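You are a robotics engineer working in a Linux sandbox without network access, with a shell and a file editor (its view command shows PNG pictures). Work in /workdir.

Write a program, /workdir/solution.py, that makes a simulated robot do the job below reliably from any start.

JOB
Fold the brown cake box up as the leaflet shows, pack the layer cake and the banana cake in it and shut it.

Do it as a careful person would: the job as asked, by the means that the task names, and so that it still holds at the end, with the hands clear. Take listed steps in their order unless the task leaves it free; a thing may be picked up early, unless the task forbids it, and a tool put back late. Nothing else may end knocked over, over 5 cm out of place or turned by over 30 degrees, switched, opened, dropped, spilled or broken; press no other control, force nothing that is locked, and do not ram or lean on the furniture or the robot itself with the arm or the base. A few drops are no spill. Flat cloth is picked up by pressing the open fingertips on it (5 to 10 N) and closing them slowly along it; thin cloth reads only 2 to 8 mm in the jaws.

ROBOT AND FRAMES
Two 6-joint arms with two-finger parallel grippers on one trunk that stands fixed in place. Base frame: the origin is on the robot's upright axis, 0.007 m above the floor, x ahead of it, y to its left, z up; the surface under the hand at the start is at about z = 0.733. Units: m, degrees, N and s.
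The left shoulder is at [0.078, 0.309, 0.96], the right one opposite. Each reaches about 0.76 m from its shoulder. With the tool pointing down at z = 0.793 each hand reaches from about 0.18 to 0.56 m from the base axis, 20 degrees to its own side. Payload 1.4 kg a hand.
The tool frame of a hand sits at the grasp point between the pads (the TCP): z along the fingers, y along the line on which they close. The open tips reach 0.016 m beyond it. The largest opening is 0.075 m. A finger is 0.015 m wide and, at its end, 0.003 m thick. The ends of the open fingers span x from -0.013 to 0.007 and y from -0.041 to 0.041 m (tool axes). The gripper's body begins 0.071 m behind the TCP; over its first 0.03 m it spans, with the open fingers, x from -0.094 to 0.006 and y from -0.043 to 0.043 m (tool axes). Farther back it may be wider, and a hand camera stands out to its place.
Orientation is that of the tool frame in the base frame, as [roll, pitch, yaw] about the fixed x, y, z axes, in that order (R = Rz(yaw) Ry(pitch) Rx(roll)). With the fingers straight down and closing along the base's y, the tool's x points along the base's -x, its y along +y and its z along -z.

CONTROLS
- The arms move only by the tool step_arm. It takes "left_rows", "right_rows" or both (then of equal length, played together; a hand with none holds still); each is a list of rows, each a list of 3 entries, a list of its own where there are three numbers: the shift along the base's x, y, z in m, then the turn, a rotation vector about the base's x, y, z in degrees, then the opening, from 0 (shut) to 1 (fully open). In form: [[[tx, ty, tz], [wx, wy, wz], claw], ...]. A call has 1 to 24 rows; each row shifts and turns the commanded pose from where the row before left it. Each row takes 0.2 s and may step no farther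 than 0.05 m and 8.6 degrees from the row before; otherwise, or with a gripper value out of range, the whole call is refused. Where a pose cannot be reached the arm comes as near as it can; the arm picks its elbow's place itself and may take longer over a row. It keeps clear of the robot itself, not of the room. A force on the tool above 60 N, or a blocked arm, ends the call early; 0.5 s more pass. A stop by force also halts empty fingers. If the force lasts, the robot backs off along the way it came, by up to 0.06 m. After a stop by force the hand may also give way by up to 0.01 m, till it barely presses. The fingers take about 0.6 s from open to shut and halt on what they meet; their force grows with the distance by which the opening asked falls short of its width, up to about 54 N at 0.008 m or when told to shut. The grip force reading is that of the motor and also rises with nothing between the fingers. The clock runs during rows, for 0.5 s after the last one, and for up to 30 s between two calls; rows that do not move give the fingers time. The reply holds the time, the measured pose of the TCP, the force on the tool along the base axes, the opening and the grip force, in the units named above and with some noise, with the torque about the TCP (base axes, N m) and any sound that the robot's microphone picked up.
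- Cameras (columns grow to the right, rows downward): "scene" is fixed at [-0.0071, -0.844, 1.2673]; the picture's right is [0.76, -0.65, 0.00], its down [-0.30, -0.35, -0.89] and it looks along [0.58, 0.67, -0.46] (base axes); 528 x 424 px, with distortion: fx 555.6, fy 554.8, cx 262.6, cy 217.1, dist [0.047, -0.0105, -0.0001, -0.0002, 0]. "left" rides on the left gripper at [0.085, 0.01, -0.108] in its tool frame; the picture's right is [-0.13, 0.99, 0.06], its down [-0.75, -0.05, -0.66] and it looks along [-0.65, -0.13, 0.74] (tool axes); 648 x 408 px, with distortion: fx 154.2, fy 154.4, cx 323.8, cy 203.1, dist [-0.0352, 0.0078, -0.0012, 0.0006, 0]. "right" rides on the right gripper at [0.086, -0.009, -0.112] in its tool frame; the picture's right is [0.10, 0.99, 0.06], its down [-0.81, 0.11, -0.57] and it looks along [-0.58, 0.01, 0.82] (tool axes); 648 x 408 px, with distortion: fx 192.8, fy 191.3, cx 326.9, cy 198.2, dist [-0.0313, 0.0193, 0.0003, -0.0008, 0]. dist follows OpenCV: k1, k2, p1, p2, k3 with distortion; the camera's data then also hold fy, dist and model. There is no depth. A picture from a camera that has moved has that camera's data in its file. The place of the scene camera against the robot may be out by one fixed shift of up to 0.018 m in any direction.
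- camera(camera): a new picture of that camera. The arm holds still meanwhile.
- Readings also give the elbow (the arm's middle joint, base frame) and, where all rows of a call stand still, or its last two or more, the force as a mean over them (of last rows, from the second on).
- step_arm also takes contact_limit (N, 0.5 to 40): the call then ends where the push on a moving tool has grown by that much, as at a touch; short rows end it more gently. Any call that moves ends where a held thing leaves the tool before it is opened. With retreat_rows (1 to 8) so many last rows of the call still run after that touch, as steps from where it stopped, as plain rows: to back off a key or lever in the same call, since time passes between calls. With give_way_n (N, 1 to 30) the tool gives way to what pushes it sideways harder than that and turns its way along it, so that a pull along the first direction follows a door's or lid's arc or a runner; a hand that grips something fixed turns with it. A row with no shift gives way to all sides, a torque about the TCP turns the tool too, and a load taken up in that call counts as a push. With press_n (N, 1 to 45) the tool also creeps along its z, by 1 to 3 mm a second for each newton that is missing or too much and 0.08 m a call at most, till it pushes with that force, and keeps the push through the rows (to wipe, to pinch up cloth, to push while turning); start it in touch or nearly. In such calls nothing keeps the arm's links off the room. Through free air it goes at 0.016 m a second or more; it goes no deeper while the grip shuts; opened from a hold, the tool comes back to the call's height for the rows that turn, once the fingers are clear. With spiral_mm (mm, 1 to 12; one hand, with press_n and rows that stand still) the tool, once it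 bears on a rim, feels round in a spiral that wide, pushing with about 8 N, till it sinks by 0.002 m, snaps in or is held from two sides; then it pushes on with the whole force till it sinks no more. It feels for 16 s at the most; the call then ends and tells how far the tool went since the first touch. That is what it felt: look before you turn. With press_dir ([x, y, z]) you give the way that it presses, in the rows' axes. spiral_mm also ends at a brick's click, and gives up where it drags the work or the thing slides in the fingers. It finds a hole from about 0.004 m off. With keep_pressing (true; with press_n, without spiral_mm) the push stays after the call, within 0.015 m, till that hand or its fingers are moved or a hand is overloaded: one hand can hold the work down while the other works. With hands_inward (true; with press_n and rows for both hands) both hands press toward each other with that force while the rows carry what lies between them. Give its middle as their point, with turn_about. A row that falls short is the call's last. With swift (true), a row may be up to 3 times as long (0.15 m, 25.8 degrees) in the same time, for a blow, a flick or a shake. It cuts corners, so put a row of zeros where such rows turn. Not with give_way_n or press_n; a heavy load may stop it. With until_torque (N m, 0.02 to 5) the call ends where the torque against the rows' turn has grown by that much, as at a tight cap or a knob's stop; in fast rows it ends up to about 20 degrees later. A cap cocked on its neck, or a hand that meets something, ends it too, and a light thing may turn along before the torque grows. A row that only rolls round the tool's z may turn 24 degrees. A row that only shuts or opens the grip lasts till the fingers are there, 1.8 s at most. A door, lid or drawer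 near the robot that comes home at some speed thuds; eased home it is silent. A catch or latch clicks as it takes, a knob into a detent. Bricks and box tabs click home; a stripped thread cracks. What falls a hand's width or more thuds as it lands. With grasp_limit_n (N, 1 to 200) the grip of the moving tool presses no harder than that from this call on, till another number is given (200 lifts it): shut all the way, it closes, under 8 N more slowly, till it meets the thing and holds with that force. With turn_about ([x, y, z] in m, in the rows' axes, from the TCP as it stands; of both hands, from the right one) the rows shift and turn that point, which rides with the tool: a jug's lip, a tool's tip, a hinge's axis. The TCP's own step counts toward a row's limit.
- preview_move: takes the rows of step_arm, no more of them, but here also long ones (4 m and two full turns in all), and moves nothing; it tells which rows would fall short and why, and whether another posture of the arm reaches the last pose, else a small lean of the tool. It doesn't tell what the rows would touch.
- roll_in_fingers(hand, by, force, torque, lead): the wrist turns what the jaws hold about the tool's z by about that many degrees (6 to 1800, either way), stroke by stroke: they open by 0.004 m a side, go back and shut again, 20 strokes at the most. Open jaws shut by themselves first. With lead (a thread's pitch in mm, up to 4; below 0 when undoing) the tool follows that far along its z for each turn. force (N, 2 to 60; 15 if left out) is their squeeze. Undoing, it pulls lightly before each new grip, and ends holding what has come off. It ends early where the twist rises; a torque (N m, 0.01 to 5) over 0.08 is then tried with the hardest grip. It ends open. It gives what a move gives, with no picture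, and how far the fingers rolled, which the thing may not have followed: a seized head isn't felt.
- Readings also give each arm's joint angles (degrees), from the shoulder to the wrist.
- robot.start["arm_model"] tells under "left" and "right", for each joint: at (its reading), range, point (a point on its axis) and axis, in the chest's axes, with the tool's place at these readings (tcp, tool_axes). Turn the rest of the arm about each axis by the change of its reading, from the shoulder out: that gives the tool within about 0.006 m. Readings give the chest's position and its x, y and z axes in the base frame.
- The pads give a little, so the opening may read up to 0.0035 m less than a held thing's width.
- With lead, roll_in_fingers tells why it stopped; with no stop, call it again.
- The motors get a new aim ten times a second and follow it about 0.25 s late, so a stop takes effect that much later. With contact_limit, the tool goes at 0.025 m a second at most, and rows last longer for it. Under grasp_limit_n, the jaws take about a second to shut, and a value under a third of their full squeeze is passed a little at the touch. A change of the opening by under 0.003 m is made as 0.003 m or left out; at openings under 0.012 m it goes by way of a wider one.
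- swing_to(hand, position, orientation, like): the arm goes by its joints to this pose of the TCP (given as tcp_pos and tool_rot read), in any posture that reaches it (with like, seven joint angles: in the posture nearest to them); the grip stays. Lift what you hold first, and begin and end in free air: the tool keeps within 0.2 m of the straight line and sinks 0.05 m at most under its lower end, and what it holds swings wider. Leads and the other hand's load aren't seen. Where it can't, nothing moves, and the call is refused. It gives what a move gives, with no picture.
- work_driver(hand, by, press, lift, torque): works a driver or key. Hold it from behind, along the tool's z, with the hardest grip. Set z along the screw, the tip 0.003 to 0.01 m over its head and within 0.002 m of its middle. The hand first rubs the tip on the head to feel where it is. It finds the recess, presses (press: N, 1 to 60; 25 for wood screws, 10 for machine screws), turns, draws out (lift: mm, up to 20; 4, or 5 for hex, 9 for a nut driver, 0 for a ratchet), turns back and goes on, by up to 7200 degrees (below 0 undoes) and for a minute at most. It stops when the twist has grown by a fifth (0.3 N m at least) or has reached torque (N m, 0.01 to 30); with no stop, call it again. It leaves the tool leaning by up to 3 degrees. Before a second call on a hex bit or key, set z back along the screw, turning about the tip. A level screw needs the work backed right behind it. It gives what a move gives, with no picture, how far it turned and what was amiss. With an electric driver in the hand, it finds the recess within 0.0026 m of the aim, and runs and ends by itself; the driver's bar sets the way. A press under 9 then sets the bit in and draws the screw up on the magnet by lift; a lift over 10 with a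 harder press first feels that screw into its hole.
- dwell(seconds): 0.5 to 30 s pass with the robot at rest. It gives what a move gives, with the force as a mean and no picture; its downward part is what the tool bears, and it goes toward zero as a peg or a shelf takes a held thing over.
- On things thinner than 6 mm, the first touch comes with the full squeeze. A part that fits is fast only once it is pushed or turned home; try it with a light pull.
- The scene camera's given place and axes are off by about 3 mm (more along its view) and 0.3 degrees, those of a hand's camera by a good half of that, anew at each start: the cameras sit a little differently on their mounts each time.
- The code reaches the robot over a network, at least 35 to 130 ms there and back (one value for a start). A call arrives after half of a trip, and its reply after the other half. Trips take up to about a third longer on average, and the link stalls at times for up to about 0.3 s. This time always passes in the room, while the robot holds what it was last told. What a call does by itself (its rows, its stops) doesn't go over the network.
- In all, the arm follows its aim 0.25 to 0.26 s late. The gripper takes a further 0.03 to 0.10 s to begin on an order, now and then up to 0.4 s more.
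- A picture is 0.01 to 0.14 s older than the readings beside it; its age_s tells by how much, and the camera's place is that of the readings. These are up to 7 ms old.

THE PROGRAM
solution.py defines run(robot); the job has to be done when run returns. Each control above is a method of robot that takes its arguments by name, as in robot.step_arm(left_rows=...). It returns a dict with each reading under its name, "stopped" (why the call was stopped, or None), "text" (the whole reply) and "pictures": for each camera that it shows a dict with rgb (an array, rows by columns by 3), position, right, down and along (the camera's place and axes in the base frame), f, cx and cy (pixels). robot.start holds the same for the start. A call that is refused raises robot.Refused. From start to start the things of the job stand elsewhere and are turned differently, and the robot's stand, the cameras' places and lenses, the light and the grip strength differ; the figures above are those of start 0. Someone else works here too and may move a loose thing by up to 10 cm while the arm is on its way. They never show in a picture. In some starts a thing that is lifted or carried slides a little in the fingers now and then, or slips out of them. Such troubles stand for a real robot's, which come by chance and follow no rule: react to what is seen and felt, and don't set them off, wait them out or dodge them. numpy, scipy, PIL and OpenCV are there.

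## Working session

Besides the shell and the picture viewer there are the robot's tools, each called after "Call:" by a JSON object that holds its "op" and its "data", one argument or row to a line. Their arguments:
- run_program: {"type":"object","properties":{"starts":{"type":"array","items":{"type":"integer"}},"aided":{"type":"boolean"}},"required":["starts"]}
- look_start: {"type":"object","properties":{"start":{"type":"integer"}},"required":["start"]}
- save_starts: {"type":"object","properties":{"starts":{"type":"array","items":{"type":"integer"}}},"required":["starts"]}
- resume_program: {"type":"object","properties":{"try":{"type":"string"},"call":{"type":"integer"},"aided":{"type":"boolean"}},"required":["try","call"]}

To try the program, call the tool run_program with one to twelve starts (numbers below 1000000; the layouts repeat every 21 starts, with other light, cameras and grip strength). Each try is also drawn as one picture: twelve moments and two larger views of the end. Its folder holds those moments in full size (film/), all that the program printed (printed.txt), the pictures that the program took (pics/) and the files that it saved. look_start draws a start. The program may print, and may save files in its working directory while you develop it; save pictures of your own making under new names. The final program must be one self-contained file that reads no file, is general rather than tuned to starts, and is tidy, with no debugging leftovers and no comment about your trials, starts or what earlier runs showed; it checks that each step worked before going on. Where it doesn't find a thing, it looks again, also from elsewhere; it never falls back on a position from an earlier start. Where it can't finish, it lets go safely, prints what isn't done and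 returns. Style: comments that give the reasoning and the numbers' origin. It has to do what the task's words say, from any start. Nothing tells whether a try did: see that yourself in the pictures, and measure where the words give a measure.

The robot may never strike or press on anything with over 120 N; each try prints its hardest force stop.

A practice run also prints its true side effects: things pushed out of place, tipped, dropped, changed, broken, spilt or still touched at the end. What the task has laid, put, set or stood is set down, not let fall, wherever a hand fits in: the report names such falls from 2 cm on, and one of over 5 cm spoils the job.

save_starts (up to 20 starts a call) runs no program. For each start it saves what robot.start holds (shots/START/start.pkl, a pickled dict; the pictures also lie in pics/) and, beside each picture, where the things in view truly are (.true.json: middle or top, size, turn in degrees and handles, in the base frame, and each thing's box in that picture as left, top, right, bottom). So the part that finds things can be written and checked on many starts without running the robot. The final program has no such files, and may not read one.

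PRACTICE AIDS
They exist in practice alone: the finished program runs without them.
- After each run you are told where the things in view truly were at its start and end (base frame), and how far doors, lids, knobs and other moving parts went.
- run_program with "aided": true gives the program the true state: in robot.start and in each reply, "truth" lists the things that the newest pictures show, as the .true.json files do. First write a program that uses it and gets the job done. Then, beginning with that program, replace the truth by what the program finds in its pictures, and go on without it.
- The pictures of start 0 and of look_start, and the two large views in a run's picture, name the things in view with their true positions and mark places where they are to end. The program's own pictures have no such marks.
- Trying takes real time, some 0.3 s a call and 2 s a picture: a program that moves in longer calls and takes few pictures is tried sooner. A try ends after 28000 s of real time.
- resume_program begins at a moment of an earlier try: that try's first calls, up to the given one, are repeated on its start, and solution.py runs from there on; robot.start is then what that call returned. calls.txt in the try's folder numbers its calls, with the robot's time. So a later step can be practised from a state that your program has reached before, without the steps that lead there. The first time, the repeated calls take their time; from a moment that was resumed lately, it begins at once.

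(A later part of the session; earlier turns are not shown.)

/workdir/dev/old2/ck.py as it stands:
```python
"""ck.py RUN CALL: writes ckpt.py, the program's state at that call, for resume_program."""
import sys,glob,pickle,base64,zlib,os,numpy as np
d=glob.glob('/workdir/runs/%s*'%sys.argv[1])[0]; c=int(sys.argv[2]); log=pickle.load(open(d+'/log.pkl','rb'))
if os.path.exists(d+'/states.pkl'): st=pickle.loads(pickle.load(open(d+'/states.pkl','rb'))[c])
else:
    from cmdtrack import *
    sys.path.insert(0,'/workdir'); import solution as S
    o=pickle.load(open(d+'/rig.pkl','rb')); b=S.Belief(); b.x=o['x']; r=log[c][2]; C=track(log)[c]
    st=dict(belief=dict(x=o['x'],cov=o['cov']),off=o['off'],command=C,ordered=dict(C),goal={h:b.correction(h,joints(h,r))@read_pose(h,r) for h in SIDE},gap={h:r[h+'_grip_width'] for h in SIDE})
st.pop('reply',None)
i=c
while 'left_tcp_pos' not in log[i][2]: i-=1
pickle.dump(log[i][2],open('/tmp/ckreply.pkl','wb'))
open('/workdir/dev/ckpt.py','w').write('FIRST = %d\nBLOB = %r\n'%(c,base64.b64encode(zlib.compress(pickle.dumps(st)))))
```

```bash
cd /workdir; cat src/g_cakes.py src/h_lid.py src/i_run.py
```

```text
# ---------------------------------------------------------------- handling the cakes

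def cake_grips(pitches, rolls=(0,), skews=(0,), offsets=(0,)):
    """Grips across a cake's width, in its frame, the plainest first. Leaning along the cake costs nothing but room;
    leaning across it (roll) holds only while the upper fingertip still meets its side, which is up to 20 degrees."""
    grips = []
    for pitch, roll, skew, offset, turn in itertools.product(pitches, rolls, skews, offsets, (0, 180)):
        G = placed(rot(EZ, turn + skew) @ rot(EX, roll) @ rot(EY, -pitch) @ DOWN, np.array([offset, 0, 11]))
        lowest = apply(G, np.vstack(hand_shapes(62) + [CAMERA_LUMP]))[:, 2].min()
        grips.append((abs(pitch - 3) + 4 * abs(roll) + 3 * abs(skew) + abs(offset), shift(0, 0, max(0, 6 - lowest)) @ G))
    return [G for _, G in sorted(grips, key=lambda grip: grip[0])]


PLAIN_GRIPS = cake_grips(range(-10, 36, 5))  # with these the gripper's body clears the box's walls
FAR_GRIPS = cake_grips(range(-20, 51, 10), range(-20, 21, 10), (-12, 0, 12), (-30, 0, 30))
HAND_CLOUD = np.vstack([np.linspace(a, b, 5) for lump in hand_shapes(JAWS) + [CAMERA_LUMP] for a, b in itertools.combinations(lump, 2)])


def clears(T, frame, size):
    """Whether the hand keeps 8 mm off a block that stands on a frame."""
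    return (np.abs(apply(inv(frame) @ T, HAND_CLOUD)) > np.multiply(size, (0.5, 0.5, 1)) + 8).any(1).all()


def first_grip(rig, cake, grips, *frames, margin=3):
    """The first of the grips that the left hand can make at all of these places of a cake, and just above them."""
    box = rig.belief.box, (2 * HALF_U, 2 * HALF_V, WALL * sind(rig.belief.folds["far side"]))

    def possible(F, T):
        blocks = [] if in_box(rig, F) else [box] + [(other.frame, other.size) for other in others(rig, cake)]
        return room(solve("left", T)) > -9 and rig.left.room(T, shift(0, 0, 40) @ T) > margin and all(clears(T, *block) for block in blocks)

    return next((G for G in grips if all(possible(F, F @ G) for F in frames)), None)


def others(rig, cake):
    return [other for other in rig.cakes.values() if other.name != cake.name]


def in_box(rig, frame):
    return (np.abs(apply(inv(rig.belief.box), frame[:3, 3])[:2]) < (HALF_U, HALF_V)).all()


def distance_between(a, b):
    return norm(a[:, None] - b).min()


def in_the_way(cake):
    """Whether it lies where the box is to go, or the left hand, which lies almost flat 345 before the box's middle."""
    rim = cake.rim()[:, :2]
    return (rim < np.add(FRONT_SPOT, (115, 345))).all(1).any() or (rim < np.add(LID_SPOT, (120, 110))).all(1).any()


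def survey(rig, names):
    """Finds these cakes on the table, looking from more places as needed. Gives the pictures."""
    # The fingers hide what lies straight beyond them, so the hand looks sideways and has the far table beside them.
    places, views = [(510, 90, -66), (540, 330, 85), (470, 360, -85), (540, 270, -85), (520, 180, 100), (420, 0, -45)], []
    for i in tries(9, "the " + " or the ".join(names) + " cannot be found"):
        x, y, yaw = places[i % len(places)]
        point = np.array([x, y, 0.0])
        rig.left.overlook(point, rig.left.facing(point, yaw, -15), 220)
        views.append(rig.view("left"))
        if i:
            found = sorted((find_cake(rig.belief, views, name) for name in names), key=lambda find: find[1])
            worst, sureness = found[0]
            if sureness > 0.73 - 0.03 * i:
                rig.cakes.update({cake.name: cake for cake, _ in found})
                return views
            if sureness > 0.2 and i % 3 == 1:  # a closer look at what may be it, from either side in turn
                places.insert(i + 1, (*worst.numbers[:2], 70 * (-1) ** i))


def bare_table(rig, views, cake):
    """The grid's cells that some picture shows as even grey, and those that this cake will leave free."""
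    bare = np.zeros(GRID.shape[:2], bool)
    for view in views:
        light = np.log(view.rgb.sum(-1) + 24)
        uneven = cv2.morphologyEx(light, cv2.MORPH_GRADIENT, np.ones((3, 3))) > 0.12
        free = np.float32((norm(view.hue) < 0.12) & ~uneven) + cake.patch(view, inv(rig.belief.camera(view)), 25)
        bare |= np.multiply(*from_above(rig.belief, view, free, cake.numbers[2])) > 0.5
    return bare


def parking(rig, cake, bare):
    """A grip and a place for the cake: out of the way, on bare table, and easy to take it from."""
    hand, z, percent = rig.left, cake.numbers[2], cake.numbers[4]
    frames = rig.belief.frames(rig.belief.x)
    taken = np.vstack([other.rim(0) for other in others(rig, cake)] + [apply(frames[name], RIMS[name]) for name in PANELS])
    spots = []
    for x, y, turn in itertools.product(range(580, 641, 10), range(100, 321, 15), (0, -20, 20)):
        spot = Cake(cake.name, x, y, z, bearing(*(x, y) - foot(hand.name)[:2]) + turn, percent + 12)
        if not in_the_way(spot) and (gap := distance_between(spot.rim(0), taken)) > 25:
            cells = np.int32(np.round((np.vstack([spot.rim(0, m) for m in range(-20, 16, 5)])[:, :2] - GRID[0, 0, :2]) / CELL))
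            # Low y keeps off the table's end, and leaves room beside it for the other cake.
            spots.append((3000 * (1 - bare[tuple(cells.T)].mean()) + 2 * x + y + abs(turn) - 3 * min(gap, 45), spot.frame))
    spots = [F for _, F in sorted(spots, key=lambda spot: spot[0]) if first_grip(rig, cake, PLAIN_GRIPS[-6:-2], F, margin=3.5) is not None]
    for margin in (3, 1.5, 0):
        grips = [G for G in FAR_GRIPS if first_grip(rig, cake, [G], cake.frame, margin=margin) is not None][:20]
        for F, turn in itertools.product(spots, (0, 180)):
            if (G := first_grip(rig, cake, grips, F @ pose(rot(EZ, turn)), margin=margin)) is not None:
                return G, F @ pose(rot(EZ, turn))
    return None, None


def holds(hand, width):
    """Whether the jaws have a cake of this width. Empty, they read up to 0.3 N or have shut."""
    return hand.width > width - 8 and hand.squeeze > 0.6


def grip_gently(hand, width, squeeze):
    """Closes in on a cake till the jaws press it with this force, or up to 2 N more."""
    # A force limit is passed at the touch, so the jaws go by width instead. They step by whole mm from where they are,
    # 3 at the least, and may make a late step twice. So only the least step ever touches, and near the cake each one
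    # reaches 1 mm farther than the last, or 2 if it is soft. It is asked for short, so that a touch prompts no other.
    touches = 0
    for _ in range(40):
        hand.move(gap=min(hand.width - 2.7, hand.gap - 0.2))  # an order that is the same as the last is ignored
        touches += hand.squeeze > 1.2
        if hand.width < width - 7 or touches > 10:
            break
        if hand.squeeze > squeeze:
            if abs(hand.goal[2, 1]) > 0.1:  # jaws that lean across the cake have to follow it as it turns into them
                hand.move(gap=0, grasp_limit_n=squeeze - 1.5)
            return
        if hand.width < width + 7 or hand.squeeze > 1.2:
            hand.move(gap=hand.width + (5 if touches < 4 else 4))
            hand.move(gap=hand.width - 2.7)
    raise Upset


def pick_up(rig, cake, grip):
    """Takes a last look from just above the cake, in case it has been moved, and lifts it. Gives where it lay."""
    hand = rig.left
    hand.travel(shift(0, 0, 36) @ cake.frame @ grip, JAWS)
    view = rig.view(hand.name)
    seen, quality = fit_cake(rig.belief, [view], cake, (4, 4, 0, 3, 0), in_box(rig, cake.frame))
    change, sight = seen.numbers - cake.numbers, unit((cake.frame - rig.belief.camera(view))[:3, 3])
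    if sight[2] > -0.7:  # a grazing view tells where the cake is, but not how far off
        change[:3] -= sight * (sight @ change[:3])
    if quality < 0.1 or norm(change) > 18:
        raise Upset
    frame = Cake(cake.name, *cake.numbers + change).frame
    hand.move(shift(0, 0, 36) @ frame @ grip, min(JAWS, cake.size[1] + (18 if in_box(rig, frame) else 26)))
    if not hand.lower(frame @ grip):
        raise Upset
    grip_gently(hand, cake.size[1], rig.cake_squeeze)
    hand.move(shift(0, 0, 14) @ hand.goal, speed=60)
    hand.settle(9)
    return frame


def carry_cake(rig, cake, grip, target, height):
    """Takes a cake to a target at this height and sets it down; or back where it lay, if something is in the way."""
    hand, home = rig.left, pick_up(rig, cake, grip)
    for frame in (target, home):
        hand.travel(shift(0, 0, height) @ frame @ grip, height=height + 8)
        if not holds(hand, cake.size[1]):
            rig.cake_squeeze = min(7.0, rig.cake_squeeze + 1.2)
            break
        if hand.lower(frame @ grip):
            hand.move(push=-2 * EZ)  # so that it bears on the ground before the jaws open
            hand.move(gap=hand.width + 10, push=NONE, grasp_limit_n=200)
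            hand.move(shift(0, 0, 60) @ hand.goal, speed=80)
            rig.cakes[cake.name] = Cake(cake.name, *frame[:3, 3], bearing(*frame[:2, 0]), cake.numbers[4])
            return
    raise Upset


def put_aside(rig, cake, views):
    """Gives whether there was a place for the cake and a way to get it there."""
    grip, target = parking(rig, cake, bare_table(rig, views, cake))
    if grip is None:
        return False
    way = np.linspace(cake.frame[:3, 3], target[:3, 3], 20)
    free = all(distance_between(way, other.rim(0)) > 80 for other in others(rig, cake))
    with attempt(rig.left):
        carry_cake(rig, cake, grip, target, 12 if free else 44)
    return True


def make_room(rig):
    """Moves the cakes that lie in the way of the folding, or too far off for a plain grip."""
    for _ in tries(12, "the cakes do not stay out of the way"):
        views = survey(rig, CAKES)
        due = [cake for cake in rig.cakes.values() if in_the_way(cake) or first_grip(rig, cake, PLAIN_GRIPS, cake.frame) is None]
        if not due:
            return rig.left.rest()
        # The farther one goes first, as it takes up the spare room. If there is none, the other cake has to move over.
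        order = sorted(rig.cakes.values(), key=lambda cake: (cake not in due, -cake.numbers[0]))
        if not any(put_aside(rig, cake, views) for cake in order):
            raise Failed("the cakes cannot be put out of the way")


def pack(rig, name, v):
    """Lays a cake across the box at v, and sees that it lies clear of where the wings and the flap go in."""
    hand = rig.left

    def meant(turn=0):
        return Cake(name, *apply(rig.belief.box, (0, v, CARD / 2)), rig.belief.place[3] + turn, rig.cakes[name].numbers[4])

    for _ in tries(9, f"the {name} does not get into the box"):
        rig.look(hand, 0, 30)
        cake, quality = fit_cake(rig.belief, rig.views[:1], meant(), (10, 10, 0, 8, 0), True)
        if quality < 0.2 or not in_box(rig, cake.frame):
            slide_box(hand, LID_SPOT)
            views, cake = survey(rig, [name]), rig.cakes[name]
        elif (np.abs(apply(inv(meant().frame), cake.rim())[:, :2]) < (78, 34)).all():
            rig.cakes[name] = cake
            return
        targets = meant().frame, meant(180).frame
        if plan := next(((G, T) for G in PLAIN_GRIPS for T in targets if first_grip(rig, cake, [G], cake.frame, T) is not None), None):
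            with attempt(hand):
                carry_cake(rig, cake, *plan, 12 if in_box(rig, cake.frame) else 70)
        elif not in_box(rig, cake.frame) and not put_aside(rig, cake, views):
            slide_box(hand, np.subtract(LID_SPOT, (0, 120)))  # someone has pushed the cake behind the box
            put_aside(rig, cake, views)


# ---------------------------------------------------------------- the lid

def hold_front(rig):
    """The left hand holds the front wall lightly, or the box would tip or slide when its lid is pushed."""
    rig.left.travel(rig.at((0.35, 0, -1), EY, (-25, 78, 32)), 30)
    rig.left.settle(2)
    rig.left.move(gap=7)


def from_behind(rig, tilt, point):
    """The right hand's pose with its shut fingers on a point, leaning back by `tilt`."""
    return rig.at((0.3, sind(tilt), -cosd(tilt)), EY, point)


def on_lid(rig, back, lid, r, gap=0):
    """The right hand's pose on the lid's outer face, r from its hinge."""
    return from_behind(rig, np.interp(back, (60, 90), (58, 50)), outside("lid", -10, LID_V - r, 1.5 + gap, back=back, lid=lid))


def push_lid(rig, stations):
    """Leads the lid through stations of (back wall's angle, lid's angle, fingertip's distance from the hinge)."""
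    for a, b in zip(stations, stations[1:]):
        rig.right.move([on_lid(rig, *between) for between in np.linspace(a, b, 3)[1:]], push=rig.right.needed(6), speed=100)
        if norm(rig.right.miss) > 25:
            raise Upset


def lift_by_flap(rig, flap):
    """Lifts the lid by its flap as far as the two arms leave room; it springs back to a gap that takes a finger."""
    hand = rig.right

    def grip(way, back, lid, flap):
        frame = rig.belief.box @ panel_frames(dict(back=back, lid=lid, flap=flap))["flap"]
        return frame @ placed(aim((0.35, 1, 0), way * EZ), np.array([0, FLAP_V - 22, 0]))

    stations = [(0, 0, flap), (0, 0, 100), (7, 5, 100), (12, 10, 100), (18, 17, 100), (25, 21, 100)]
    way = hand.way_round(lambda way: [grip(way, *station) for station in stations])
    hand.travel(grip(way, *stations[0]), 40)
    hand.move(gap=0)
    hand.move([grip(way, *station) for station in stations], speed=100)
    rig.dwell(4)
    hand.move(grip(way, 12, 5, 75))
    hand.move(gap=50)
    hand.move(hand.goal @ shift(0, 0, -30))


# The back wall and the lid give alike at first; then the wall stands against the ears and the lid alone turns.
RISING = [(14, 11, 135), (25, 18, 135), (42, 15, 135), (60, 12, 135), (80, 12, 135), (90, 20, 135)]


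def stand_back_wall(rig, back, lid):
    """Gets the right hand's fingers under the lid and pushes it up till the back wall stands."""
    hand = rig.right
    if back + lid < 20:
        hand.travel(from_behind(rig, 58, (-10, FLAP_V - 48, 25)), 0, 120)
        hand.move(from_behind(rig, 58, (-10, FLAP_V - 23, 6)))
        hand.settle(2)
        hand.move(from_behind(rig, 58, (-10, FLAP_V + 15, 6)), speed=80)
    else:
        hand.travel(shift(*-70 * rig.belief.box[:3, 1]) @ on_lid(rig, back, lid, 135), 0, 240)
        hand.move(on_lid(rig, back, lid, 135, 2), speed=100)
    push_lid(rig, [(back, lid, 135)] + [station for station in RISING[:-1] if station[0] > back + 5] + [(90, max(lid, 20), 135)])
    rig.dwell(4)


def look_at_lid(rig):
    """The lid's angle shows by where its end is over the table, so the right hand looks from high above that."""
    rig.left.rest()
    rig.right.move(rig.right.raised(rig.right.goal, 240))
    folds = rig.look(rig.right, 40, -170, rot(EY, -10) @ DOWN, 270)
    rig.right.travel(from_behind(rig, 30, (-40, -420, 150)), height=240)
    return folds


def raise_lid(rig):
    for _ in tries(5, "the lid does not come up"):
        folds = rig.belief.folds
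        if folds["back"] > 30:
            return
        with attempt(rig.right, rig.left):
            if rig.left.gap > 10:
                hold_front(rig)
            if outside("lid", 0, FLAP_V, **folds)[2] < 12:
                for name, angle, sigma in (("back", 8, 4), ("lid", 3, 3), ("flap", None, 3)):
                    rig.belief.expect(name, angle, sigma)
                lift_by_flap(rig, folds["flap"])
                rig.look(rig.right, 0, -280)
                continue
            rig.belief.expect("back", 42, 15)
            rig.belief.expect("lid", 6, 3)
            stand_back_wall(rig, folds["back"], folds["lid"])
            rig.right.move([on_lid(rig, back, 5, 135) for back in (75, 60, 45)], push=NONE, speed=100)
            rig.right.move(shift(*-90 * rig.belief.box[:3, 1]) @ rig.right.goal)
            rig.left.move(gap=30)
        look_at_lid(rig)


def on_top(lid, gap=0):
    return outside("lid", 10, FLAP_V + 42, gap, back=90, lid=lid)


def over_lid(rig, lid, tilt, gap):
    return rig.at((0.25, -sind(tilt), -cosd(tilt)), (0, cosd(tilt), -sind(tilt)), on_top(lid), fingertip(-1, gap))


def tuck_flap(rig, lid, flap):
    """The left hand forks over the lid's corner, bends the flap in past square and leads it down behind the front wall."""
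    left, right = rig.hands

    def fork(lid, flap):
        a, b = on_top(lid, 4), outside("flap", 10, FLAP_V - 30, back=90, lid=lid, flap=flap)
        return rig.at(np.cross(unit(b - a), EX) + 0.2 * EX, b - a, (a + b) / 2), norm(b - a)

    T, gap = fork(lid - 2, flap)
    left.move(before_front(rig, 140, 50))
    left.move(before_front(rig, 140, 130))
    left.move(T @ shift(0, 0, -25), gap)
    left.settle(3)
    left.move(T, speed=50)
    # The left hand now pushes the box backward, so the right one leaves the lid and backs the box instead.
    right.move([on_lid(rig, 90, lid, 70, 30), on_lid(rig, 90, lid, -20, 35), from_behind(rig, 50, (10, -110, 40))], push=NONE)
    right.move(from_behind(rig, 50, (10, -84, 40)), speed=50)
    for angle, flap in ((57, 80), (56, 95), (55, 110), (55, 118), (55, 118), (62, 116), (68, 114), (73, 112), (77, 108), (80, 104)):
        T, gap = fork(max(angle, lid - 5), flap)
        right.move(push=right.needed(8))
        left.contact = fingertip(1, gap)
        left.move(T, gap, left.needed(8), speed=50)
    # The lid would spring up again, so the finger on it presses on while the other one lets the flap onto the wall.
    press_lid(rig, [(81, 22, 52), (83, 10, 54), (85, 2, 70)])
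    right.move(push=NONE)


def press_lid(rig, stations):
    """One finger presses the lid through stations of (angle, hand's lean, opening) and on down till it is flush.
    By then the hand leans so that the other finger can't land on the front wall."""
    left = rig.left
    for angle, tilt, gap in stations + [(angle, -8, 70) for angle in (87, 89, 90, 90)]:
        push, left.contact = left.needed(14) * (0.3, 0.3, 1), fingertip(-1, gap)
        left.move(over_lid(rig, angle, tilt, gap), gap, push, speed=50)
    rig.dwell(6)
    left.move(shift(0, 0, 90) @ left.goal, push=NONE)


def before_front(rig, v, z):
    return rig.at((0.2, -1, -0.7), EY, (-10, v, z))


def shut(rig):
    left, right = rig.hands
    for _ in tries(4, "the lid does not stay shut"):
        folds = look_at_lid(rig)
        ajar = 180 - folds["back"] - folds["lid"]
        if ajar < 3:
            return
        for name, sigma in (("back", 15), ("lid", 20), ("flap", 14)):
            rig.belief.expect(name, 90, sigma)
        with attempt(left, right):
            if ajar < 12:  # so low, the flap can only be inside
                left.travel(over_lid(rig, 86 - ajar, -8, 70), 70, 100)
                press_lid(rig, [(90 - ajar, -8, 70)])
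                continue
            if folds["lid"] < 30:
                hold_front(rig)
                stand_back_wall(rig, folds["back"], folds["lid"])
                left.move(gap=30)
                left.move(shift(0, 0, 35) @ left.goal)
                left.move([shift(*50 * rig.belief.box[:3, 1]) @ left.goal, before_front(rig, 120, 45)])
            else:
                left.travel(before_front(rig, 150, 45), 30)
            left.move(before_front(rig, 85, 42), speed=60)
            if folds["lid"] >= 30:
                stand_back_wall(rig, folds["back"], folds["lid"])
            push_lid(rig, [(90, max(folds["lid"], lid), r) for lid, r in ((20, 135), (33, 110), (48, 85), (60, 85))])
            tuck_flap(rig, max(folds["lid"], 60), folds["flap"])
            right.move(from_behind(rig, 50, (10, -200, 60)))


# ---------------------------------------------------------------- the job

# The folds follow the leaflet's order. The cakes lie side by side with a finger's room between them and the walls.
STEPS = [
    ("find the box", find_box),
    ("make room for folding", make_room),
    ("fold up the sides", fold_sides),
    ("fold in the ears", fold_ears),
    ("roll and lock the front wall", fold_front),
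    ("fold the wings and the flap", fold_wings_and_flap),
    ("raise the back wall and the lid", raise_lid),
    ("pack the layer cake", lambda rig: pack(rig, "layer cake", -37)),
    ("pack the banana cake", lambda rig: pack(rig, "banana cake", 28)),
    ("shut the box", shut),
]


def run(robot):
    rig, left_to_do = Rig(robot), list(STEPS)
    try:
        while left_to_do:
            left_to_do[0][1](rig)
            left_to_do.pop(0)
        print("The box is folded, packed and shut.")
    except (Failed, robot.Refused) as why:
        print(f"Stopped, because {why}. Not done:", ", ".join(name for name, _ in left_to_do))
        for hand in rig.hands:
            with suppress(Failed, robot.Refused):
                hand.let_go()
    for hand in rig.hands:
        with suppress(Failed, robot.Refused):
            hand.rest(240 if left_to_do else CLEAR)
```

```bash
cd /workdir; cat src/c_blank.py; cat dev/harness.py; cat dev/tr.py; cat dev/s.py; cat dev/ck.py; ls runs | tail -20
```

```text
# ---------------------------------------------------------------- the blank

CARD = 3.0
# Where the creases lie on the blank, as measured on pictures of it.
HALF_U, HALF_V, WALL = 91.4, 81.5, 53.0
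EAR_V, TOP_V, INNER_V, FLAP_V, WING_U = 78.3, 134.5, 141.3, -287.2, 87.0
LID_V = -TOP_V


def build_blank():
    """Each panel as (parent, a point of its crease, the crease's axis, outline), lying flat. Folding up is positive."""
    def both(*half):
        return [*half] + [(-u, v) for u, v in reversed(half)]
    panels = {
        "base": (None, (0, 0), EX, both((HALF_U, -HALF_V), (HALF_U, HALF_V))),
        "front": ("base", (0, HALF_V), EX, both((92.7, HALF_V), (92.7, TOP_V))),
        "top": ("front", (0, TOP_V), EX, both((89.3, TOP_V), (89.3, INNER_V))),
        "inner": ("top", (0, INNER_V), EX, both((89, INNER_V), (86.3, 193.2), (67.5, 193.2), (66, 196), (35.5, 196), (34, 193.2))),
        "back": ("base", (0, -HALF_V), -EX, both((92.7, LID_V), (92.7, -HALF_V))),
        "lid": ("back", (0, LID_V), -EX, both((WING_U, FLAP_V), (WING_U, LID_V))),
        "flap": ("lid", (0, FLAP_V), -EX, both((71, -333), (83, FLAP_V))),
    }
    side = [(HALF_U, -EAR_V), (144.8, -EAR_V), (144.8, EAR_V), (HALF_U, EAR_V)]
    ear = [(95, EAR_V), (142.5, EAR_V), (142.5, 119), (133.3, 139.3), (95, 139.3)]
    wing = [(WING_U, -283), (132.2, -264.5), (132.2, -191.5), (120.5, -168.5), (105.5, -150.5), (WING_U, -139.7)]
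    for s, end in ((-1, "near "), (1, "far ")):
        panels[end + "side"] = ("base", (s * HALF_U, 0), -s * EY, [(s * u, v) for u, v in side][::s])
        panels[end + "front ear"] = (end + "side", (0, EAR_V), EX, [(s * u, v) for u, v in ear][::s])
        panels[end + "back ear"] = (end + "side", (0, -EAR_V), -EX, [(s * u, -v) for u, v in ear][::-s])
        panels[end + "wing"] = ("lid", (s * WING_U, 0), -s * EY, [(s * u, v) for u, v in wing][::s])
    return {name: (parent, np.array([*at, 0]), axis, np.array([(u, v, 0) for u, v in outline]))
            for name, (parent, at, axis, outline) in panels.items()}


def edge_marks(outline, spacing=5):
    """Points along an anticlockwise outline, and the outward direction at each."""
    points, outward = [], []
    for a, b in zip(outline, np.roll(outline, -1, 0)):
        n = int(norm(b - a) / spacing)
        points += [a + (b - a) * (i + 0.5) / n for i in range(n)]
        outward += [np.cross(unit(b - a), EZ)] * n
    return np.array(points), np.array(outward)


def finer(outline, spacing=30):
    """The outline with enough corners added to follow a wide lens's distortion."""
    return np.vstack([np.linspace(a, b, 1 + int(norm(b - a) / spacing), endpoint=False)
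                      for a, b in zip(outline, np.roll(outline, -1, 0))])


PANELS = build_blank()
CREASES = list(PANELS)[1:]
MARKS = {name: edge_marks(panel[3]) for name, panel in PANELS.items()}
RIMS = {name: finer(panel[3]) for name, panel in PANELS.items()}


def panel_frames(angles):
    """For each panel, the move from its flat place to its folded one, in the box's frame."""
    frames = {"base": np.eye(4)}
    for name in CREASES:
        parent, at, axis, _ = PANELS[name]
        R = rot(axis, angles.get(name, 0.0))
        frames[name] = frames[parent] @ pose(R, at - R @ at)
    return frames


def outside(name, u, v, gap=0, **angles):
    """Where the blank's point (u, v) of a panel gets to when folded, taken `gap` off the box's outer face."""
    return apply(panel_frames(angles)[name], (u, v, -CARD / 2 - gap))

import pickle, traceback, time, sys, base64, zlib
TK = {'near side':'right side','far side':'left side','near front ear':'right front ear','far front ear':'left front ear','near back ear':'right back ear','far back ear':'left back ear',
      'front':'front wall','top':'wall top','inner':'inner wall','back':'back wall','lid':'lid','near wing':'right lid wing','far wing':'left lid wing','flap':'lid flap'}
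SH = {k: ''.join(w[0] for w in k.split()) if ' ' in k else k[:2].upper() for k in TK}
class Rec:
    def __init__(self, robot):
        self.r = robot; self.start = robot.start; self.Refused = robot.Refused
        self.log = [('start', {}, robot.start)]; self.th = {}; self.see(robot.start)
    def see(self, out):
        self.now = {x['name'].replace('brown cake box ', ''): x for x in out.get('truth', [])}; self.th.update(self.now)
    def __getattr__(self, name):
        def f(**kw):
            if len(self.log) > 2500: raise RuntimeError("too many calls")
            out = getattr(self.r, name)(**kw); self.see(out)
            small = dict(out, pictures={k: dict(p, rgb=cv2.imencode('.png', np.asarray(p['rgb']))[1]) for k, p in out.get('pictures', {}).items()})
            self.log.append((name, kw, small))
            for l in out['text'].split('\n'):
                if name != 'camera' and not l.startswith(('left_', 'right_', 'chest', 'time_s', 'stops so')) and 'joints allow' not in l:
                    OUT.append('LEFT' if 'left the tool' in l else '{%d %s}' % (call(), re.sub(r'approached as far as the arm can|\(the readings.*|\(1 is at the shoulder\)', '', l)[:150]))
            return out
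        return f
NOTES, OUT, STATES, LOOKS, FIRST, BLOB, REC, RIG, OFF, SHOWN, STEP, LAST, MOCK = [], [], {}, {}, 0, None, None, None, np.zeros(4), {}, 0, 99, False
def call(): return FIRST + len(REC.log) - 1
def f0(a): return ','.join('%.0f' % (x + 0.0) for x in np.round(np.ravel(a)) + 0.0)
def note(*a):
    NOTES.append('[%d] ' % call() + ' '.join(map(str, (*OUT, *a)))); OUT.clear()
def tplace(th):
    b = th['brown cake box']; yaw = (b['yaw'] + 360) % 360 - 180
    return np.r_[np.array(b['centre']) * 1000, yaw]
def tnow(k): return REC.th.get(TK[k], {}).get('now', 0)
def changes():
    o = ['%s=%.0f' % (SH[k], tnow(k)) for k in TK if abs(tnow(k) - SHOWN.get(k, 0)) > 2.5 and not SHOWN.update({k: tnow(k)})]
    b = REC.th.get('brown cake box')
    if b and (abs(tplace(REC.th) - SHOWN.get('box', 0)) > (6, 6, 3, 3)).any(): SHOWN['box'] = tplace(REC.th); o.append('box' + f0(SHOWN['box']) + (' t%d' % b['tilt'] if b['tilt'] else ''))
    for n in CAKES:
        c = REC.th.get(n)
        if c and abs(np.r_[np.array(c['centre']) * 1000, c['tilt']] - SHOWN.get(n, 0)).max() > 4: SHOWN[n] = np.r_[np.array(c['centre']) * 1000, c['tilt']]; o.append(n[:3] + f0(SHOWN[n]))
    return ' '.join(o)
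def save():
    STATES[call()] = pickle.dumps(dict(step=STEP, off=OFF, shown=SHOWN, x=RIG.belief.x, cov=RIG.belief.cov, heard=RIG.heard, cakes={k: c.numbers for k, c in RIG.cakes.items()},
                                       hands=[{k: v for k, v in vars(h).items() if k != 'rig'} for h in RIG.hands]))
def wrap(owner, name, before=None, after=None):
    get, put = (owner.__getitem__, owner.__setitem__) if isinstance(owner, dict) else (lambda n: getattr(owner, n), lambda n, v: setattr(owner, n, v))
    f = get(name)
    def g(*a, **k):
        if before: before(*a, **k)
        try: r = f(*a, **k)
        except Upset as e:
            if not hasattr(e, 'told'): e.told = 1; OUT.append('UPSET(%s %s@%d)' % (e, name, call()))
            raise
        if after: after(r, *a, **k)
        return r
    put(name, g)
def after_track(ok, rig, views):
    e = f0((rig.belief.place - tplace(REC.th) - OFF)[[0, 1, 3]]) if REC.th else f0(rig.belief.place[[0, 1, 3]])
    prior = dict(zip(CREASES, np.sqrt(np.diag(LOOKS[call()][1]))[54:]))
    bad = ['%s~%.0f' % (SH[k], a) for k, a in rig.belief.folds.items() if (abs(a - tnow(k)) > 2.5 or not REC.th) and prior[k] > 2.5]
    OUT.append('<%d %s%s %s>' % (call(), '' if ok else 'FAIL ', f0(100 * np.array(SHARES)), ' '.join([e] + bad)))
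SHARES = []
def before_track(rig, views): SHARES.clear(); LOOKS[call()] = (rig.belief.x.copy(), rig.belief.cov.copy())
def order_check(r, h, T, push):
    q = h.ordered; m = min((q - LOW).min(), (HIGH - q).min()); short = norm(chain(h.name, solve(h.name, inv(RIG.belief.correction(h.name, q)) @ T))[0][:3, 3] - (inv(RIG.belief.correction(h.name, q)) @ T)[:3, 3])
    if m < -2 or short > 2:
        w = [f.name for f in traceback.extract_stack() if f.name not in ('g', 'order_check', 'rows_for', 'play', 'move', 'settle')][-2:]
        k = 'LIMIT(%s J%d' % ('/'.join(w), 1 + np.minimum(q - LOW, HIGH - q).argmin()); v = max(-m, short)
        old = [o for o in OUT if str(o).startswith(k)]
        for o in old: v = max(v, float(o.split()[-1][:-1])); OUT.remove(o)
        OUT.append('%s %.0f)' % (k, v))
def instrument():
    G = globals()
    wrap(Belief, 'fitted', None, lambda r, *a, **k: SHARES.extend(r[1]))
    wrap(Rig, 'track', before_track, after_track); wrap(Rig, 'look', lambda *a, **k: save()); wrap(Hand, 'order', None, order_check); wrap(Hand, 'play')
    wrap(Rig, 'dwell', None, lambda r, rig, s: s > 2 and REC.th and OUT.append('(%s)' % changes()))
    for o, names in ((Crease, 'stroke bend press_over'), (Front, 'swing_up push_up set_top roll_in press_top'),
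                     (G, 'hold carry_cake hold_front lift_by_flap stand_back_wall push_lid tuck_flap')):
        for n in names.split(): wrap(o, n, None, lambda r, *a, n=n, **k: OUT.append('%s: %s' % (n, changes())))
    for n in 'fold_up fold_ear slide_box'.split(): wrap(G, n, None, lambda r, *a, n=n, **k: note(changes()))
    wrap(G, 'grip_gently', None, lambda r, h, w, f: OUT.append('grip%s %.1f/%.1f %.1fN' % ('R' * int(h.gap == 0), h.width, w, h.squeeze)))
    def cal(r, rig):
        if REC.th: OFF[:] = rig.belief.place - tplace(REC.th)
        OUT.append('cal %s off %s' % (f0(100 * np.array(SHARES[-14:])), f0(OFF)))
    wrap(G, 'calibrate', lambda rig: SHARES.clear(), cal)
    def cakefit(r, *a, **k):
        if sys._getframe(2).f_code.co_name == '<genexpr>': return
        c, q = r; t = REC.th.get(c.name); OUT.append('<%d %s q%.0f %s>' % (call(), c.name[:3], 100 * q, f0(np.r_[c.numbers[:2] - OFF[:2] - 1000 * np.array(t['centre'][:2]), (c.numbers[3] - t['yaw'] + 90) % 180 - 90]) if t else f0(c.numbers)))
    wrap(G, 'fit_cake', None, cakefit)
    wrap(G, 'find_cake', lambda *a: LOOKS.update({call(): (RIG.belief.x.copy(), RIG.belief.cov.copy())}), lambda r, b, v, n: r[1] < .76 - .03 * len(v) and OUT.append('<%d no %s%.0f>' % (call(), n[:3], 100 * r[1])))
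    def made(r, rig, robot):
        global RIG; RIG = rig
        if BLOB:
            rig.belief = Belief(ST['x'], ST['cov']); rig.heard = ST['heard']; rig.cakes = {k: Cake(k, *c) for k, c in ST['cakes'].items()}
            for h, v in zip(rig.hands, ST['hands']): vars(h).update(v)
    wrap(Rig, '__init__', None, made)
    def step(i, name, f):
        def g(rig):
            global STEP; STEP = i; save()
            try: f(rig)
            except Failed as e: note('FAILED', e, changes()); raise
            note(changes(), '#%d done' % i)
        return name, g
    STEPS[:] = [step(i, *s) for i, s in enumerate(STEPS) if STEP <= i <= LAST]
real_run = run
def run(robot):
    global REC, ST, STEP, FIRST
    REC = Rec(robot)
    if BLOB: FIRST, blob = BLOB[min(BLOB, key=lambda t: abs(t - robot.start['time_s']))]; ST = pickle.loads(zlib.decompress(base64.b64decode(blob))); STEP = ST['step']; OFF[:] = ST['off']; SHOWN.update(ST['shown'])
    instrument()
    try: real_run(REC)
    except Exception:
        e = sys.exc_info(); note('EXC', repr(e[1]), ' < '.join('%s:%d' % (f.name, f.lineno) for f in traceback.extract_tb(e[2])[:0:-1] if f.name != 'g')); print(NOTES[-1][-300:])
    finally:
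        note('END', changes(), 'cpu %.0f' % time.process_time())
        if not MOCK: pickle.dump([None] * FIRST + REC.log, open('log.pkl', 'wb')); pickle.dump((STATES, LOOKS), open('states.pkl', 'wb'))
        open('notes.txt', 'w').write('\n'.join(NOTES) + '\n')
"""tr.py RUN hand a b key...: the fingertips in the box's frame (by the calibration and the true box), with forces"""
from ld import *
run,h,a,b=sys.argv[1:5]; L=load(run); S,K=pickle.load(open(rundir(run)+'/states.pkl','rb')); a,b=int(a),int(b)
c=min(k for k in S if k>=a) if max(S)>=a else max(S); st=pickle.loads(S[c]); B=Belief(st['x'],st['cov']); look=max([k for k in K if k<=c]+[min(S)])
th={}; ref=None
for i,x in enumerate(L[:b]):
    if not x: continue
    n,k,r=x; th.update({x['name'].replace('brown cake box ',''):x for x in r.get('truth',[])})
    if i==min(look,a) and th: ref=tplace(th)
    if i<a or h+'_grip_width' not in r: continue
    d=tplace(th)-ref if th else np.zeros(4); q=read_joints(h,r); F=np.array(r[h+'_wrist_force']); T,pts,ax=chain(h,q)
    give=np.degrees(np.cross(ax,apply(T,TIP)-pts)@-F/STIFFNESS); box=lying(*(B.place+d*[1,1,0,1]))
    T=inv(box)@B.correction(h,q,slack=-FLEX*give)@read_pose(h,r); w=r[h+'_grip_width']*1e3; rows=k.get(h+'_rows'); f=lambda v:','.join('%d'%x for x in np.round(v))
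    print(i,'%d g%.0f'%(len(rows),rows[-1][2]*75) if rows else n[:2],'w%.0f %.0fN'%(w,r[h+'_grip_force']),f(apply(T,fingertip(1,w))),f(apply(T,fingertip(-1,w))),'F',f(-F@box[:3,:3]),'|',*['%.1f'%th[TK[x]]['now'] for x in sys.argv[5:] if th],'d'+f(d) if abs(d).max()>1.5 else '','STOP' if r['stopped'] else '')
"""s.py RUN...: what was unusual in these runs, in short"""
import sys,glob,re
for d in [d for r in sys.argv[1:] for d in sorted(glob.glob('/workdir/runs/%s*'%r))]:
    t=re.sub(r'\s+',' ',open(d+'/notes.txt').read()); o=[]
    for m in re.finditer(r'cal [\d,]* off \S+|UPSET\(.*?\)|LIMIT\(.*?\)|\{.*?\}|<.*?>|FAILED.{0,45}|EXC.{0,200}|(stroke|bend|press_over|roll_in|push_up|tuck_flap|lift_by_flap|carry_cake): ((?:\w+=-?\d+ |\w{3}\d+,\S+ )*)',t):
        s=m[0]
        if s[0]=='<':
            w=s[1:-1].split()
            if w[1]=='no' or w[1]=='FAIL': o.append(s); continue
            if w[1] in('lay','ban'):
                if 0<int(w[2][1:])<50: o.append(s)
                continue
            sh=list(map(int,w[1].split(','))); e=[abs(int(x)) for x in w[2].split(',')]
            if len(sh)>2 or sh[0]<75 or 4<max(e)<200: o.append(s)
        elif s[0]=='{': o.append('click' if 'click, click' in s else s[:110])
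        elif s.startswith('cal'): o.append('cal%d %s'%(min(map(int,s.split()[1].split(','))),s.split()[3]))
        elif m[1]: a=re.search(r'=(-?\d+)',m[2]); o.append({'stroke':'s','bend':'U','press_over':'P'}[m[1]]+(a[1] if a else '-') if m[1] in('stroke','bend','press_over') else m[1][:4]+':'+m[2].strip())
    end=dict(re.findall(r'(\w+)=(-?\d+)',t))
    print('==',d.split('/')[-1],*o,'|',re.findall(r'#\d',t)[-1:],*['%s%s'%kv for kv in end.items()])
"""ck.py LAST RUN:CALL ...: writes ckpt.py with the program's last saved states up to these calls."""
import sys,glob,pickle,base64,zlib
o={}
for a in sys.argv[2:]:
    run,c=a.split(':'); d=sorted(glob.glob('/workdir/runs/%s*'%run))[0]; S=pickle.load(open(d+'/states.pkl','rb'))[0]; c=max(k for k in S if k<=int(c)); print(d,c,'step',pickle.loads(S[c])['step'])
    o[pickle.load(open(d+'/log.pkl','rb'))[c][2]['time_s']]=c,base64.b64encode(zlib.compress(S[c]))
open('/workdir/dev/ckpt.py','w').write('LAST = %s\nBLOB = %r\n'%(sys.argv[1],o))
062_start0
062_start10
062_start11
062_start12
062_start13
062_start6
063_start12
064_start14
064_start15
064_start16
064_start17
064_start18
064_start6
065_start18
066_start18
067_start17
068_start12
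069_start17
070_start17
071_start17
```

```bash
cd /workdir/dev; cat ../runs/071_start17/notes.txt | cut -c1-1500; ./py tr.py 071 left 542 660 front top inner | cut -c1-120
```

```text
[655] <546 94,98 -2,1,0 TO~17> swing_up: fs=86 nfe=92 ffe=92 FR=90 TO=38 IN=44 set_top:  LEFT LEFT LEFT LEFT LEFT LEFT UPSET( roll_in@588) <599 97,96 -3,1,0 TO~57 IN~82> hold: nfe=88 ffe=85 FR=52 TO=30 IN=65 push_up: nfe=90 ffe=91 FR=90 (FR=87 TO=52 IN=90) set_top: TO=41 LEFT roll_in: ffe=86 FR=55 TO=33 IN=71 <647 97,99 -1,1,0 TO~68 IN~84> hold: FR=52 push_up: ffe=90 FR=90 FAILED enough 
[666] END ffe=85 FR=52 cpu 2
542 st w75 0N -9,201,78 -9,136,42 F -1,1,1 | -0.0 1.1 17.5  
543 2 g75 w75 0N -2,196,108 -1,129,73 F -8,4,1 | -0.0 1.1 17.5  
544 4 g75 w75 0N 42,259,103 43,184,105 F -7,3,0 | -0.0 1.1 17.5  
547 9 g0 w0 44N -4,210,113 -4,210,113 F -1,0,-2 | -0.0 1.1 17.5  
548 1 g0 w0 44N -3,214,105 -3,214,105 F -6,-2,2 | -0.0 1.1 17.5  
549 1 g0 w0 44N -8,212,107 -8,212,107 F 1,0,0 | -0.0 1.1 17.5  
550 1 g0 w0 43N -3,214,108 -3,214,108 F -4,-1,2 | -0.0 1.1 17.5  
551 4 g0 w0 44N -7,211,36 -7,211,36 F 2,1,-2 | -0.0 1.1 17.5  
552 1 g0 w0 44N -1,204,10 -1,204,10 F -1,-1,-2 | -0.0 1.1 17.5  
553 1 g0 w0 44N -10,202,4 -10,202,4 F 4,1,-2 | -0.0 1.1 17.5  
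554 1 g0 w0 44N -7,201,5 -7,201,5 F 2,1,-1 | -0.0 1.1 17.5  
555 3 g0 w0 44N 2,194,1 2,194,1 F -3,-4,1 | -0.0 1.1 17.5  
556 2 g0 w0 44N -8,179,11 -8,179,11 F -2,-1,4 | 3.4 3.1 20.0  
557 2 g0 w0 44N -5,173,27 -5,173,27 F -4,-3,3 | 7.9 6.6 26.2  
558 2 g0 w0 44N -8,164,42 -8,164,42 F -2,-4,3 | 14.9 9.0 29.5  
559 2 g0 w0 44N -8,151,57 -8,151,57 F 1,-2,2 | 27.0 9.9 30.7  
560 2 g0 w0 44N -4,128,72 -4,128,72 F 1,-3,0 | 46.2 9.8 30.7  
561 1 g40 w40 0N -3,140,62 -3,107,84 F 1,-2,0 | 64.0 8.6 28.3  
562 1 g75 w75 0N -1,153,47 -1,90,88 F 1,-2,-1 | 75.2 8.4 28.2  
563 2 g75 w75 0N 0,134,46 -1,72,87 F 1,-1,-3 | 87.1 8.3 28.1  
564 2 g75 w75 0N -7,124,38 -7,61,79 F 6,-5,-4 | 90.5 14.4 36.9  
565 2 g75 w75 0N -3,116,29 -3,52,68 F 2,-6,-4 | 90.5 30.7 45.2  
566 1 g75 w75 0N 0,105,27 -2,42,68 F -1,-3,-5 | 90.5 38.2 44.4  
567 4 g38 w39 3N -10,84,33 -9,48,47 F 4,-6,-7 | 90.5 50.8 62.8  
568 7 g37 w38 2N -5,84,34 -5,47,44 F 0,-1,-1 | 89.0 53.4 66.3  STOP
569 st w38 3N -5,84,34 -5,47,44 F 0,-1,-1 | 89.2 53.2 66.0  
570 5 g37 w38 2N -6,84,35 -6,46,41 F 1,0,-1 | 88.3 54.9 69.4  STOP
571 st w38 2N -6,84,35 -6,46,41 F 1,-1,-2 | 88.4 54.7 69.2  
572 3 g37 w37 2N -5,83,33 -5,46,33 F -1,0,0 | 88.6 55.9 78.7  STOP
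573 st w37 3N -6,83,33 -6,46,33 F 0,-1,-1 | 89.0 55.0 78.7  
574 1 g37 w37 3N -14,89,32 -13,52,31 F 5,-10,-9 | 90.5 54.8 78.8  
575 2 g35 w33 2N -5,84,24 -5,51,24 F -1,0,0 | 88.1 56.2 90.7 d-1,2,0,0 STOP
576 st w34 3N -6,86,24 -6,52,23 F -1,-2,0 | 88.3 55.4 90.7 d-1,2,0,0 
577 1 g35 w34 4N -16,91,21 -16,57,19 F 6,-11,-8 | 90.5 54.5 92.5 d-1,2,0,0 
578 1 g31 w31 2N -8,84,16 -8,53,15 F -1,0,-1 | 88.7 54.9 99.6 d-1,4,0,0 STOP
579 st w31 4N -7,84,16 -7,53,16 F -1,-1,-3 | 88.7 54.3 99.7 d-1,4,0,0 
580 1 g31 w31 4N -1,80,13 -1,48,13 F -5,-1,-5 | 90.5 53.2 100.1 d-1,4,0,0 
581 1 g31 w31 4N -17,90,12 -16,59,11 F 6,-10,-8 | 90.5 52.8 100.3 d-1,4,0,0 
582 1 g33 w32 4N -6,84,7 -6,51,7 F -2,-4,-4 | 90.5 49.6 101.3 d-1,4,0,0 
583 1 g33 w33 5N -17,92,4 -18,59,3 F 7,-11,-8 | 90.5 49.3 101.4 d-1,4,0,0 
584 1 g33 w33 5N -13,89,3 -13,56,2 F 3,-9,-6 | 90.5 49.3 101.3 d-1,4,0,0 
585 4 g25 w25 2N -9,87,4 -9,61,3 F 0,-1,0 | 89.4 46.5 113.5 d-1,5,0,0 STOP
586 st w25 3N -8,85,4 -8,60,4 F 0,0,-1 | 89.4 46.5 113.4 d-1,5,0,0 
587 1 g25 w25 3N -3,81,5 -3,55,4 F -4,1,0 | 89.4 46.5 113.4 d-1,5,0,0 
588 1 g75 w75 1N -5,108,5 -4,33,4 F -1,-1,-1 | 62.0 30.4 64.7 d-1,5,0,0 
589 1 g75 w75 0N 3,103,5 4,28,5 F -6,4,2 | 61.6 30.4 64.7 d-1,5,0,0 
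590 4 g75 w75 0N -7,121,37 -7,46,32 F -3,-1,7 | 51.9 30.4 64.6 d-1,5,0,0 
591 st w75 0N -10,118,38 -9,44,34 F -1,0,3 | 51.9 30.4 64.6 d-1,5,0,0 
592 st w75 0N -11,118,38 -10,43,34 F 0,0,3 | 52.0 30.4 64.6 d-1,5,0,0 
593 1 g75 w75 0N -13,119,77 -12,44,73 F 7,-5,1 | 51.9 30.4 64.6 d1,3,0,-1 
594 10 g75 w75 0N -75,384,155 -111,319,154 F -5,2,-1 | 51.9 30.4 64.6 d1,3,0,-1 
595 st w75 0N -80,385,154 -117,319,155 F -1,0,0 | 51.9 30.4 64.6 d1,3,0,-1 
596 st w75 0N -81,384,154 -118,319,155 F -1,1,0 | 51.9 30.4 64.6 d1,3,0,-1 
597 9 g75 w75 0N -18,101,103 -64,42,103 F 6,-7,1 | 51.9 30.4 64.6 d1,3,0,-1 
600 9 g75 w75 0N -70,393,155 -106,328,155 F -3,0,0 | 51.9 30.4 64.6 d1,3,0,-1 
601 st w75 0N -71,393,155 -107,328,155 F -2,0,0 | 51.9 30.4 64.6 d1,3,0,-1 
602 st w75 0N -71,394,155 -108,328,155 F -2,-1,0 | 51.9 30.4 64.6 d1,3,0,-1 
603 st w75 0N -72,393,155 -108,327,155 F -2,1,0 | 51.9 30.4 64.6 d1,3,0,-1 
604 st w75 0N -71,393,155 -108,328,155 F -2,0,0 | 51.9 30.4 64.6 d1,3,0,-1 
605 st w75 0N -71,393,155 -108,328,155 F -2,0,0 | 51.9 30.4 64.6 d1,3,0,-1 
606 9 g75 w75 0N -11,152,121 -10,96,171 F 4,-1,0 | 51.9 30.4 64.6 d1,3,0,-1 
607 4 g75 w75 0N -6,150,34 -5,95,84 F 0,0,-1 | 51.9 30.4 64.6 d1,3,0,-1 
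608 7 g75 w75 0N -3,84,37 -3,29,88 F -2,-6,-2 | 90.5 29.7 64.5 d1,3,0,-1 
609 2 g52 w52 1N -5,84,36 -5,44,70 F 1,-4,-3 | 90.4 29.7 64.5 d1,3,0,-1 
610 3 g40 w40 1N -2,83,31 -2,56,60 F -1,-2,-3 | 90.4 31.2 68.1 d1,3,0,-1 
611 2 g28 w28 2N -2,85,31 -2,67,51 F -1,-3,-5 | 86.7 41.6 93.3 d1,3,0,-1 
612 10 g28 w29 10N -3,80,30 -3,61,52 F -3,1,-21 | 86.8 46.5 91.0 d1,3,0,-1 
613 1 g38 w39 9N -4,81,12 -4,54,40 F -4,3,-18 | 87.3 49.7 92.4 d1,3,0,-1 
614 dw w39 8N -5,81,12 -5,54,40 F -2,3,-19 | 87.1 52.0 90.5 d1,3,0,-1 
615 12 g38 w38 2N -3,88,18 -3,63,47 F -2,0,0 | 84.9 40.7 90.3 d1,3,0,-1 
616 10 g38 w38 2N -8,87,22 -7,61,50 F 0,0,-1 | 82.6 39.3 85.4 d1,3,0,-1 STOP
617 st w38 1N -7,87,21 -7,62,49 F 0,-1,0 | 82.4 39.3 85.1 d1,3,0,-1 
618 10 g38 w38 1N -12,88,31 -11,52,44 F 3,-3,-1 | 85.0 38.7 84.1 d1,3,0,-1 
619 7 g37 w37 1N -13,87,33 -13,50,33 F 4,-3,-2 | 89.5 41.3 91.2 d1,3,0,-1 
620 2 g35 w33 1N -6,84,28 -6,51,27 F 0,-2,-3 | 90.0 43.5 99.3 d1,3,0,-1 
621 1 g31 w30 1N -5,82,21 -5,52,21 F 0,-1,-4 | 90.3 45.4 104.7 d1,3,0,-1 
622 1 g31 w30 2N -6,83,17 -6,53,17 F 0,-1,-4 | 90.4 46.5 105.9 d1,3,0,-1 
623 1 g33 w33 1N -7,85,8 -7,51,8 F 2,-2,-3 | 88.3 45.2 104.8 d1,3,0,-1 
624 1 g33 w33 2N -7,85,3 -7,51,3 F 1,-2,-3 | 88.3 44.7 104.9 d1,3,0,-1 
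625 1 g33 w33 2N -6,85,3 -6,51,3 F 1,-2,-4 | 88.3 44.7 104.9 d1,3,0,-1 
626 3 g23 w22 3N -2,82,4 -2,60,4 F -2,0,0 | 89.8 45.6 117.9 d1,3,0,-1 
627 1 g23 w22 1N 3,81,4 4,59,5 F -6,4,2 | 89.8 45.7 118.0 d1,3,0,-1 
628 1 g0 w8 53N -3,82,4 -3,74,4 F -2,1,0 | 90.6 55.8 123.4 d1,3,0,-1 
629 8 g0 w8 52N -13,88,3 -13,80,3 F 5,-4,-3 | 90.5 59.3 120.2 d1,3,0,-1 
630 dw w8 53N -8,85,3 -8,77,3 F 2,-2,-2 | 90.5 59.4 120.1 d1,3,0,-1 
631 1 g23 w23 1N -9,88,6 -9,65,6 F 3,-2,0 | 89.4 50.1 112.9 d1,3,0,-1 
632 1 g23 w23 1N 0,84,11 0,61,11 F -4,2,3 | 89.4 49.5 113.5 d1,3,0,-1 
633 1 g23 w23 1N -1,83,21 0,60,22 F -3,3,0 | 89.2 47.3 112.2 d1,3,0,-1 
634 1 g0 w10 14N -14,91,20 -14,81,20 F 6,-5,0 | 90.6 54.0 123.0 d1,3,0,-1 
635 8 g0 w9 8N -5,83,20 -5,74,20 F -1,1,0 | 90.5 59.4 120.0 d1,3,0,-1 
636 dw w9 8N -9,85,20 -9,76,20 F 2,-2,-1 | 90.5 59.4 119.9 d1,3,0,-1 
637 12 g0 w8 37N -3,78,22 -3,70,22 F -1,0,-26 | 90.5 59.8 119.7 d1,3,0,-1 
638 12 g13 w12 4N -10,86,19 -10,74,19 F 2,-2,1 | 90.4 54.5 120.5 d1,3,0,-1 
639 1 g75 w75 1N -4,112,20 -4,38,20 F -2,1,0 | 55.3 33.4 71.1 d1,3,0,-1 
640 2 g75 w75 0N -1,117,74 -1,42,73 F -2,1,1 | 52.1 33.4 71.0 d1,3,0,-1 
641 10 g75 w75 0N -75,385,156 -112,320,157 F -5,0,-1 | 52.1 33.4 71.0 d1,3,0,-1 
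642 st w75 0N -79,384,156 -116,319,157 F -2,1,-1 | 52.1 33.4 71.0 d1,3,0,-1 
643 st w75 0N -79,385,156 -116,320,157 F -2,0,0 | 52.1 33.4 71.0 d1,3,0,-1 
644 st w75 0N -79,384,156 -116,319,157 F -2,0,0 | 52.1 33.4 71.0 d1,3,0,-1 
645 9 g75 w75 0N -13,107,104 -59,47,104 F 6,-6,0 | 52.1 33.4 71.0 d1,3,0,-1 
648 9 g75 w75 0N -71,393,153 -107,327,153 F -4,0,2 | 52.1 33.4 71.0 d1,3,0,-1 
649 st w75 0N -73,393,153 -109,327,153 F -2,0,1 | 52.1 33.4 71.0 d1,3,0,-1 
650 st w75 0N -73,393,153 -109,327,153 F -2,0,0 | 52.1 33.4 71.0 d1,3,0,-1 
651 st w75 0N -75,393,153 -111,327,154 F 0,0,-1 | 52.1 33.4 71.0 d1,3,0,-1 
652 st w75 0N -73,393,153 -109,327,154 F -2,0,-1 | 52.1 33.4 71.0 d1,3,0,-1 
653 9 g75 w75 0N -11,150,121 -10,94,171 F 6,-1,1 | 52.1 33.4 71.0 d1,3,0,-1 
654 4 g75 w75 0N -9,148,35 -8,93,85 F 5,0,-3 | 52.1 33.4 71.0 d1,3,0,-1 
655 7 g75 w75 2N -8,84,38 -7,29,89 F 4,-9,-4 | 90.5 32.9 71.0 d1,3,0,-1 
656 1 g75 w75 0N 1,91,35 2,34,83 F -6,0,2 | 78.9 32.9 71.0 d1,3,0,-1 
657 3 g75 w75 0N -7,108,75 -6,52,125 F 0,1,2 | 52.1 32.9 70.9 d1,3,0,-1 
658 st w75 0N -5,108,76 -4,53,126 F -1,0,0 | 52.1 32.9 70.9 d1,3,0,-1 
659 st w75 0N -6,108,76 -5,52,126 F 0,1,0 | 52.1 32.9 70.9 d1,3,0,-1 
```

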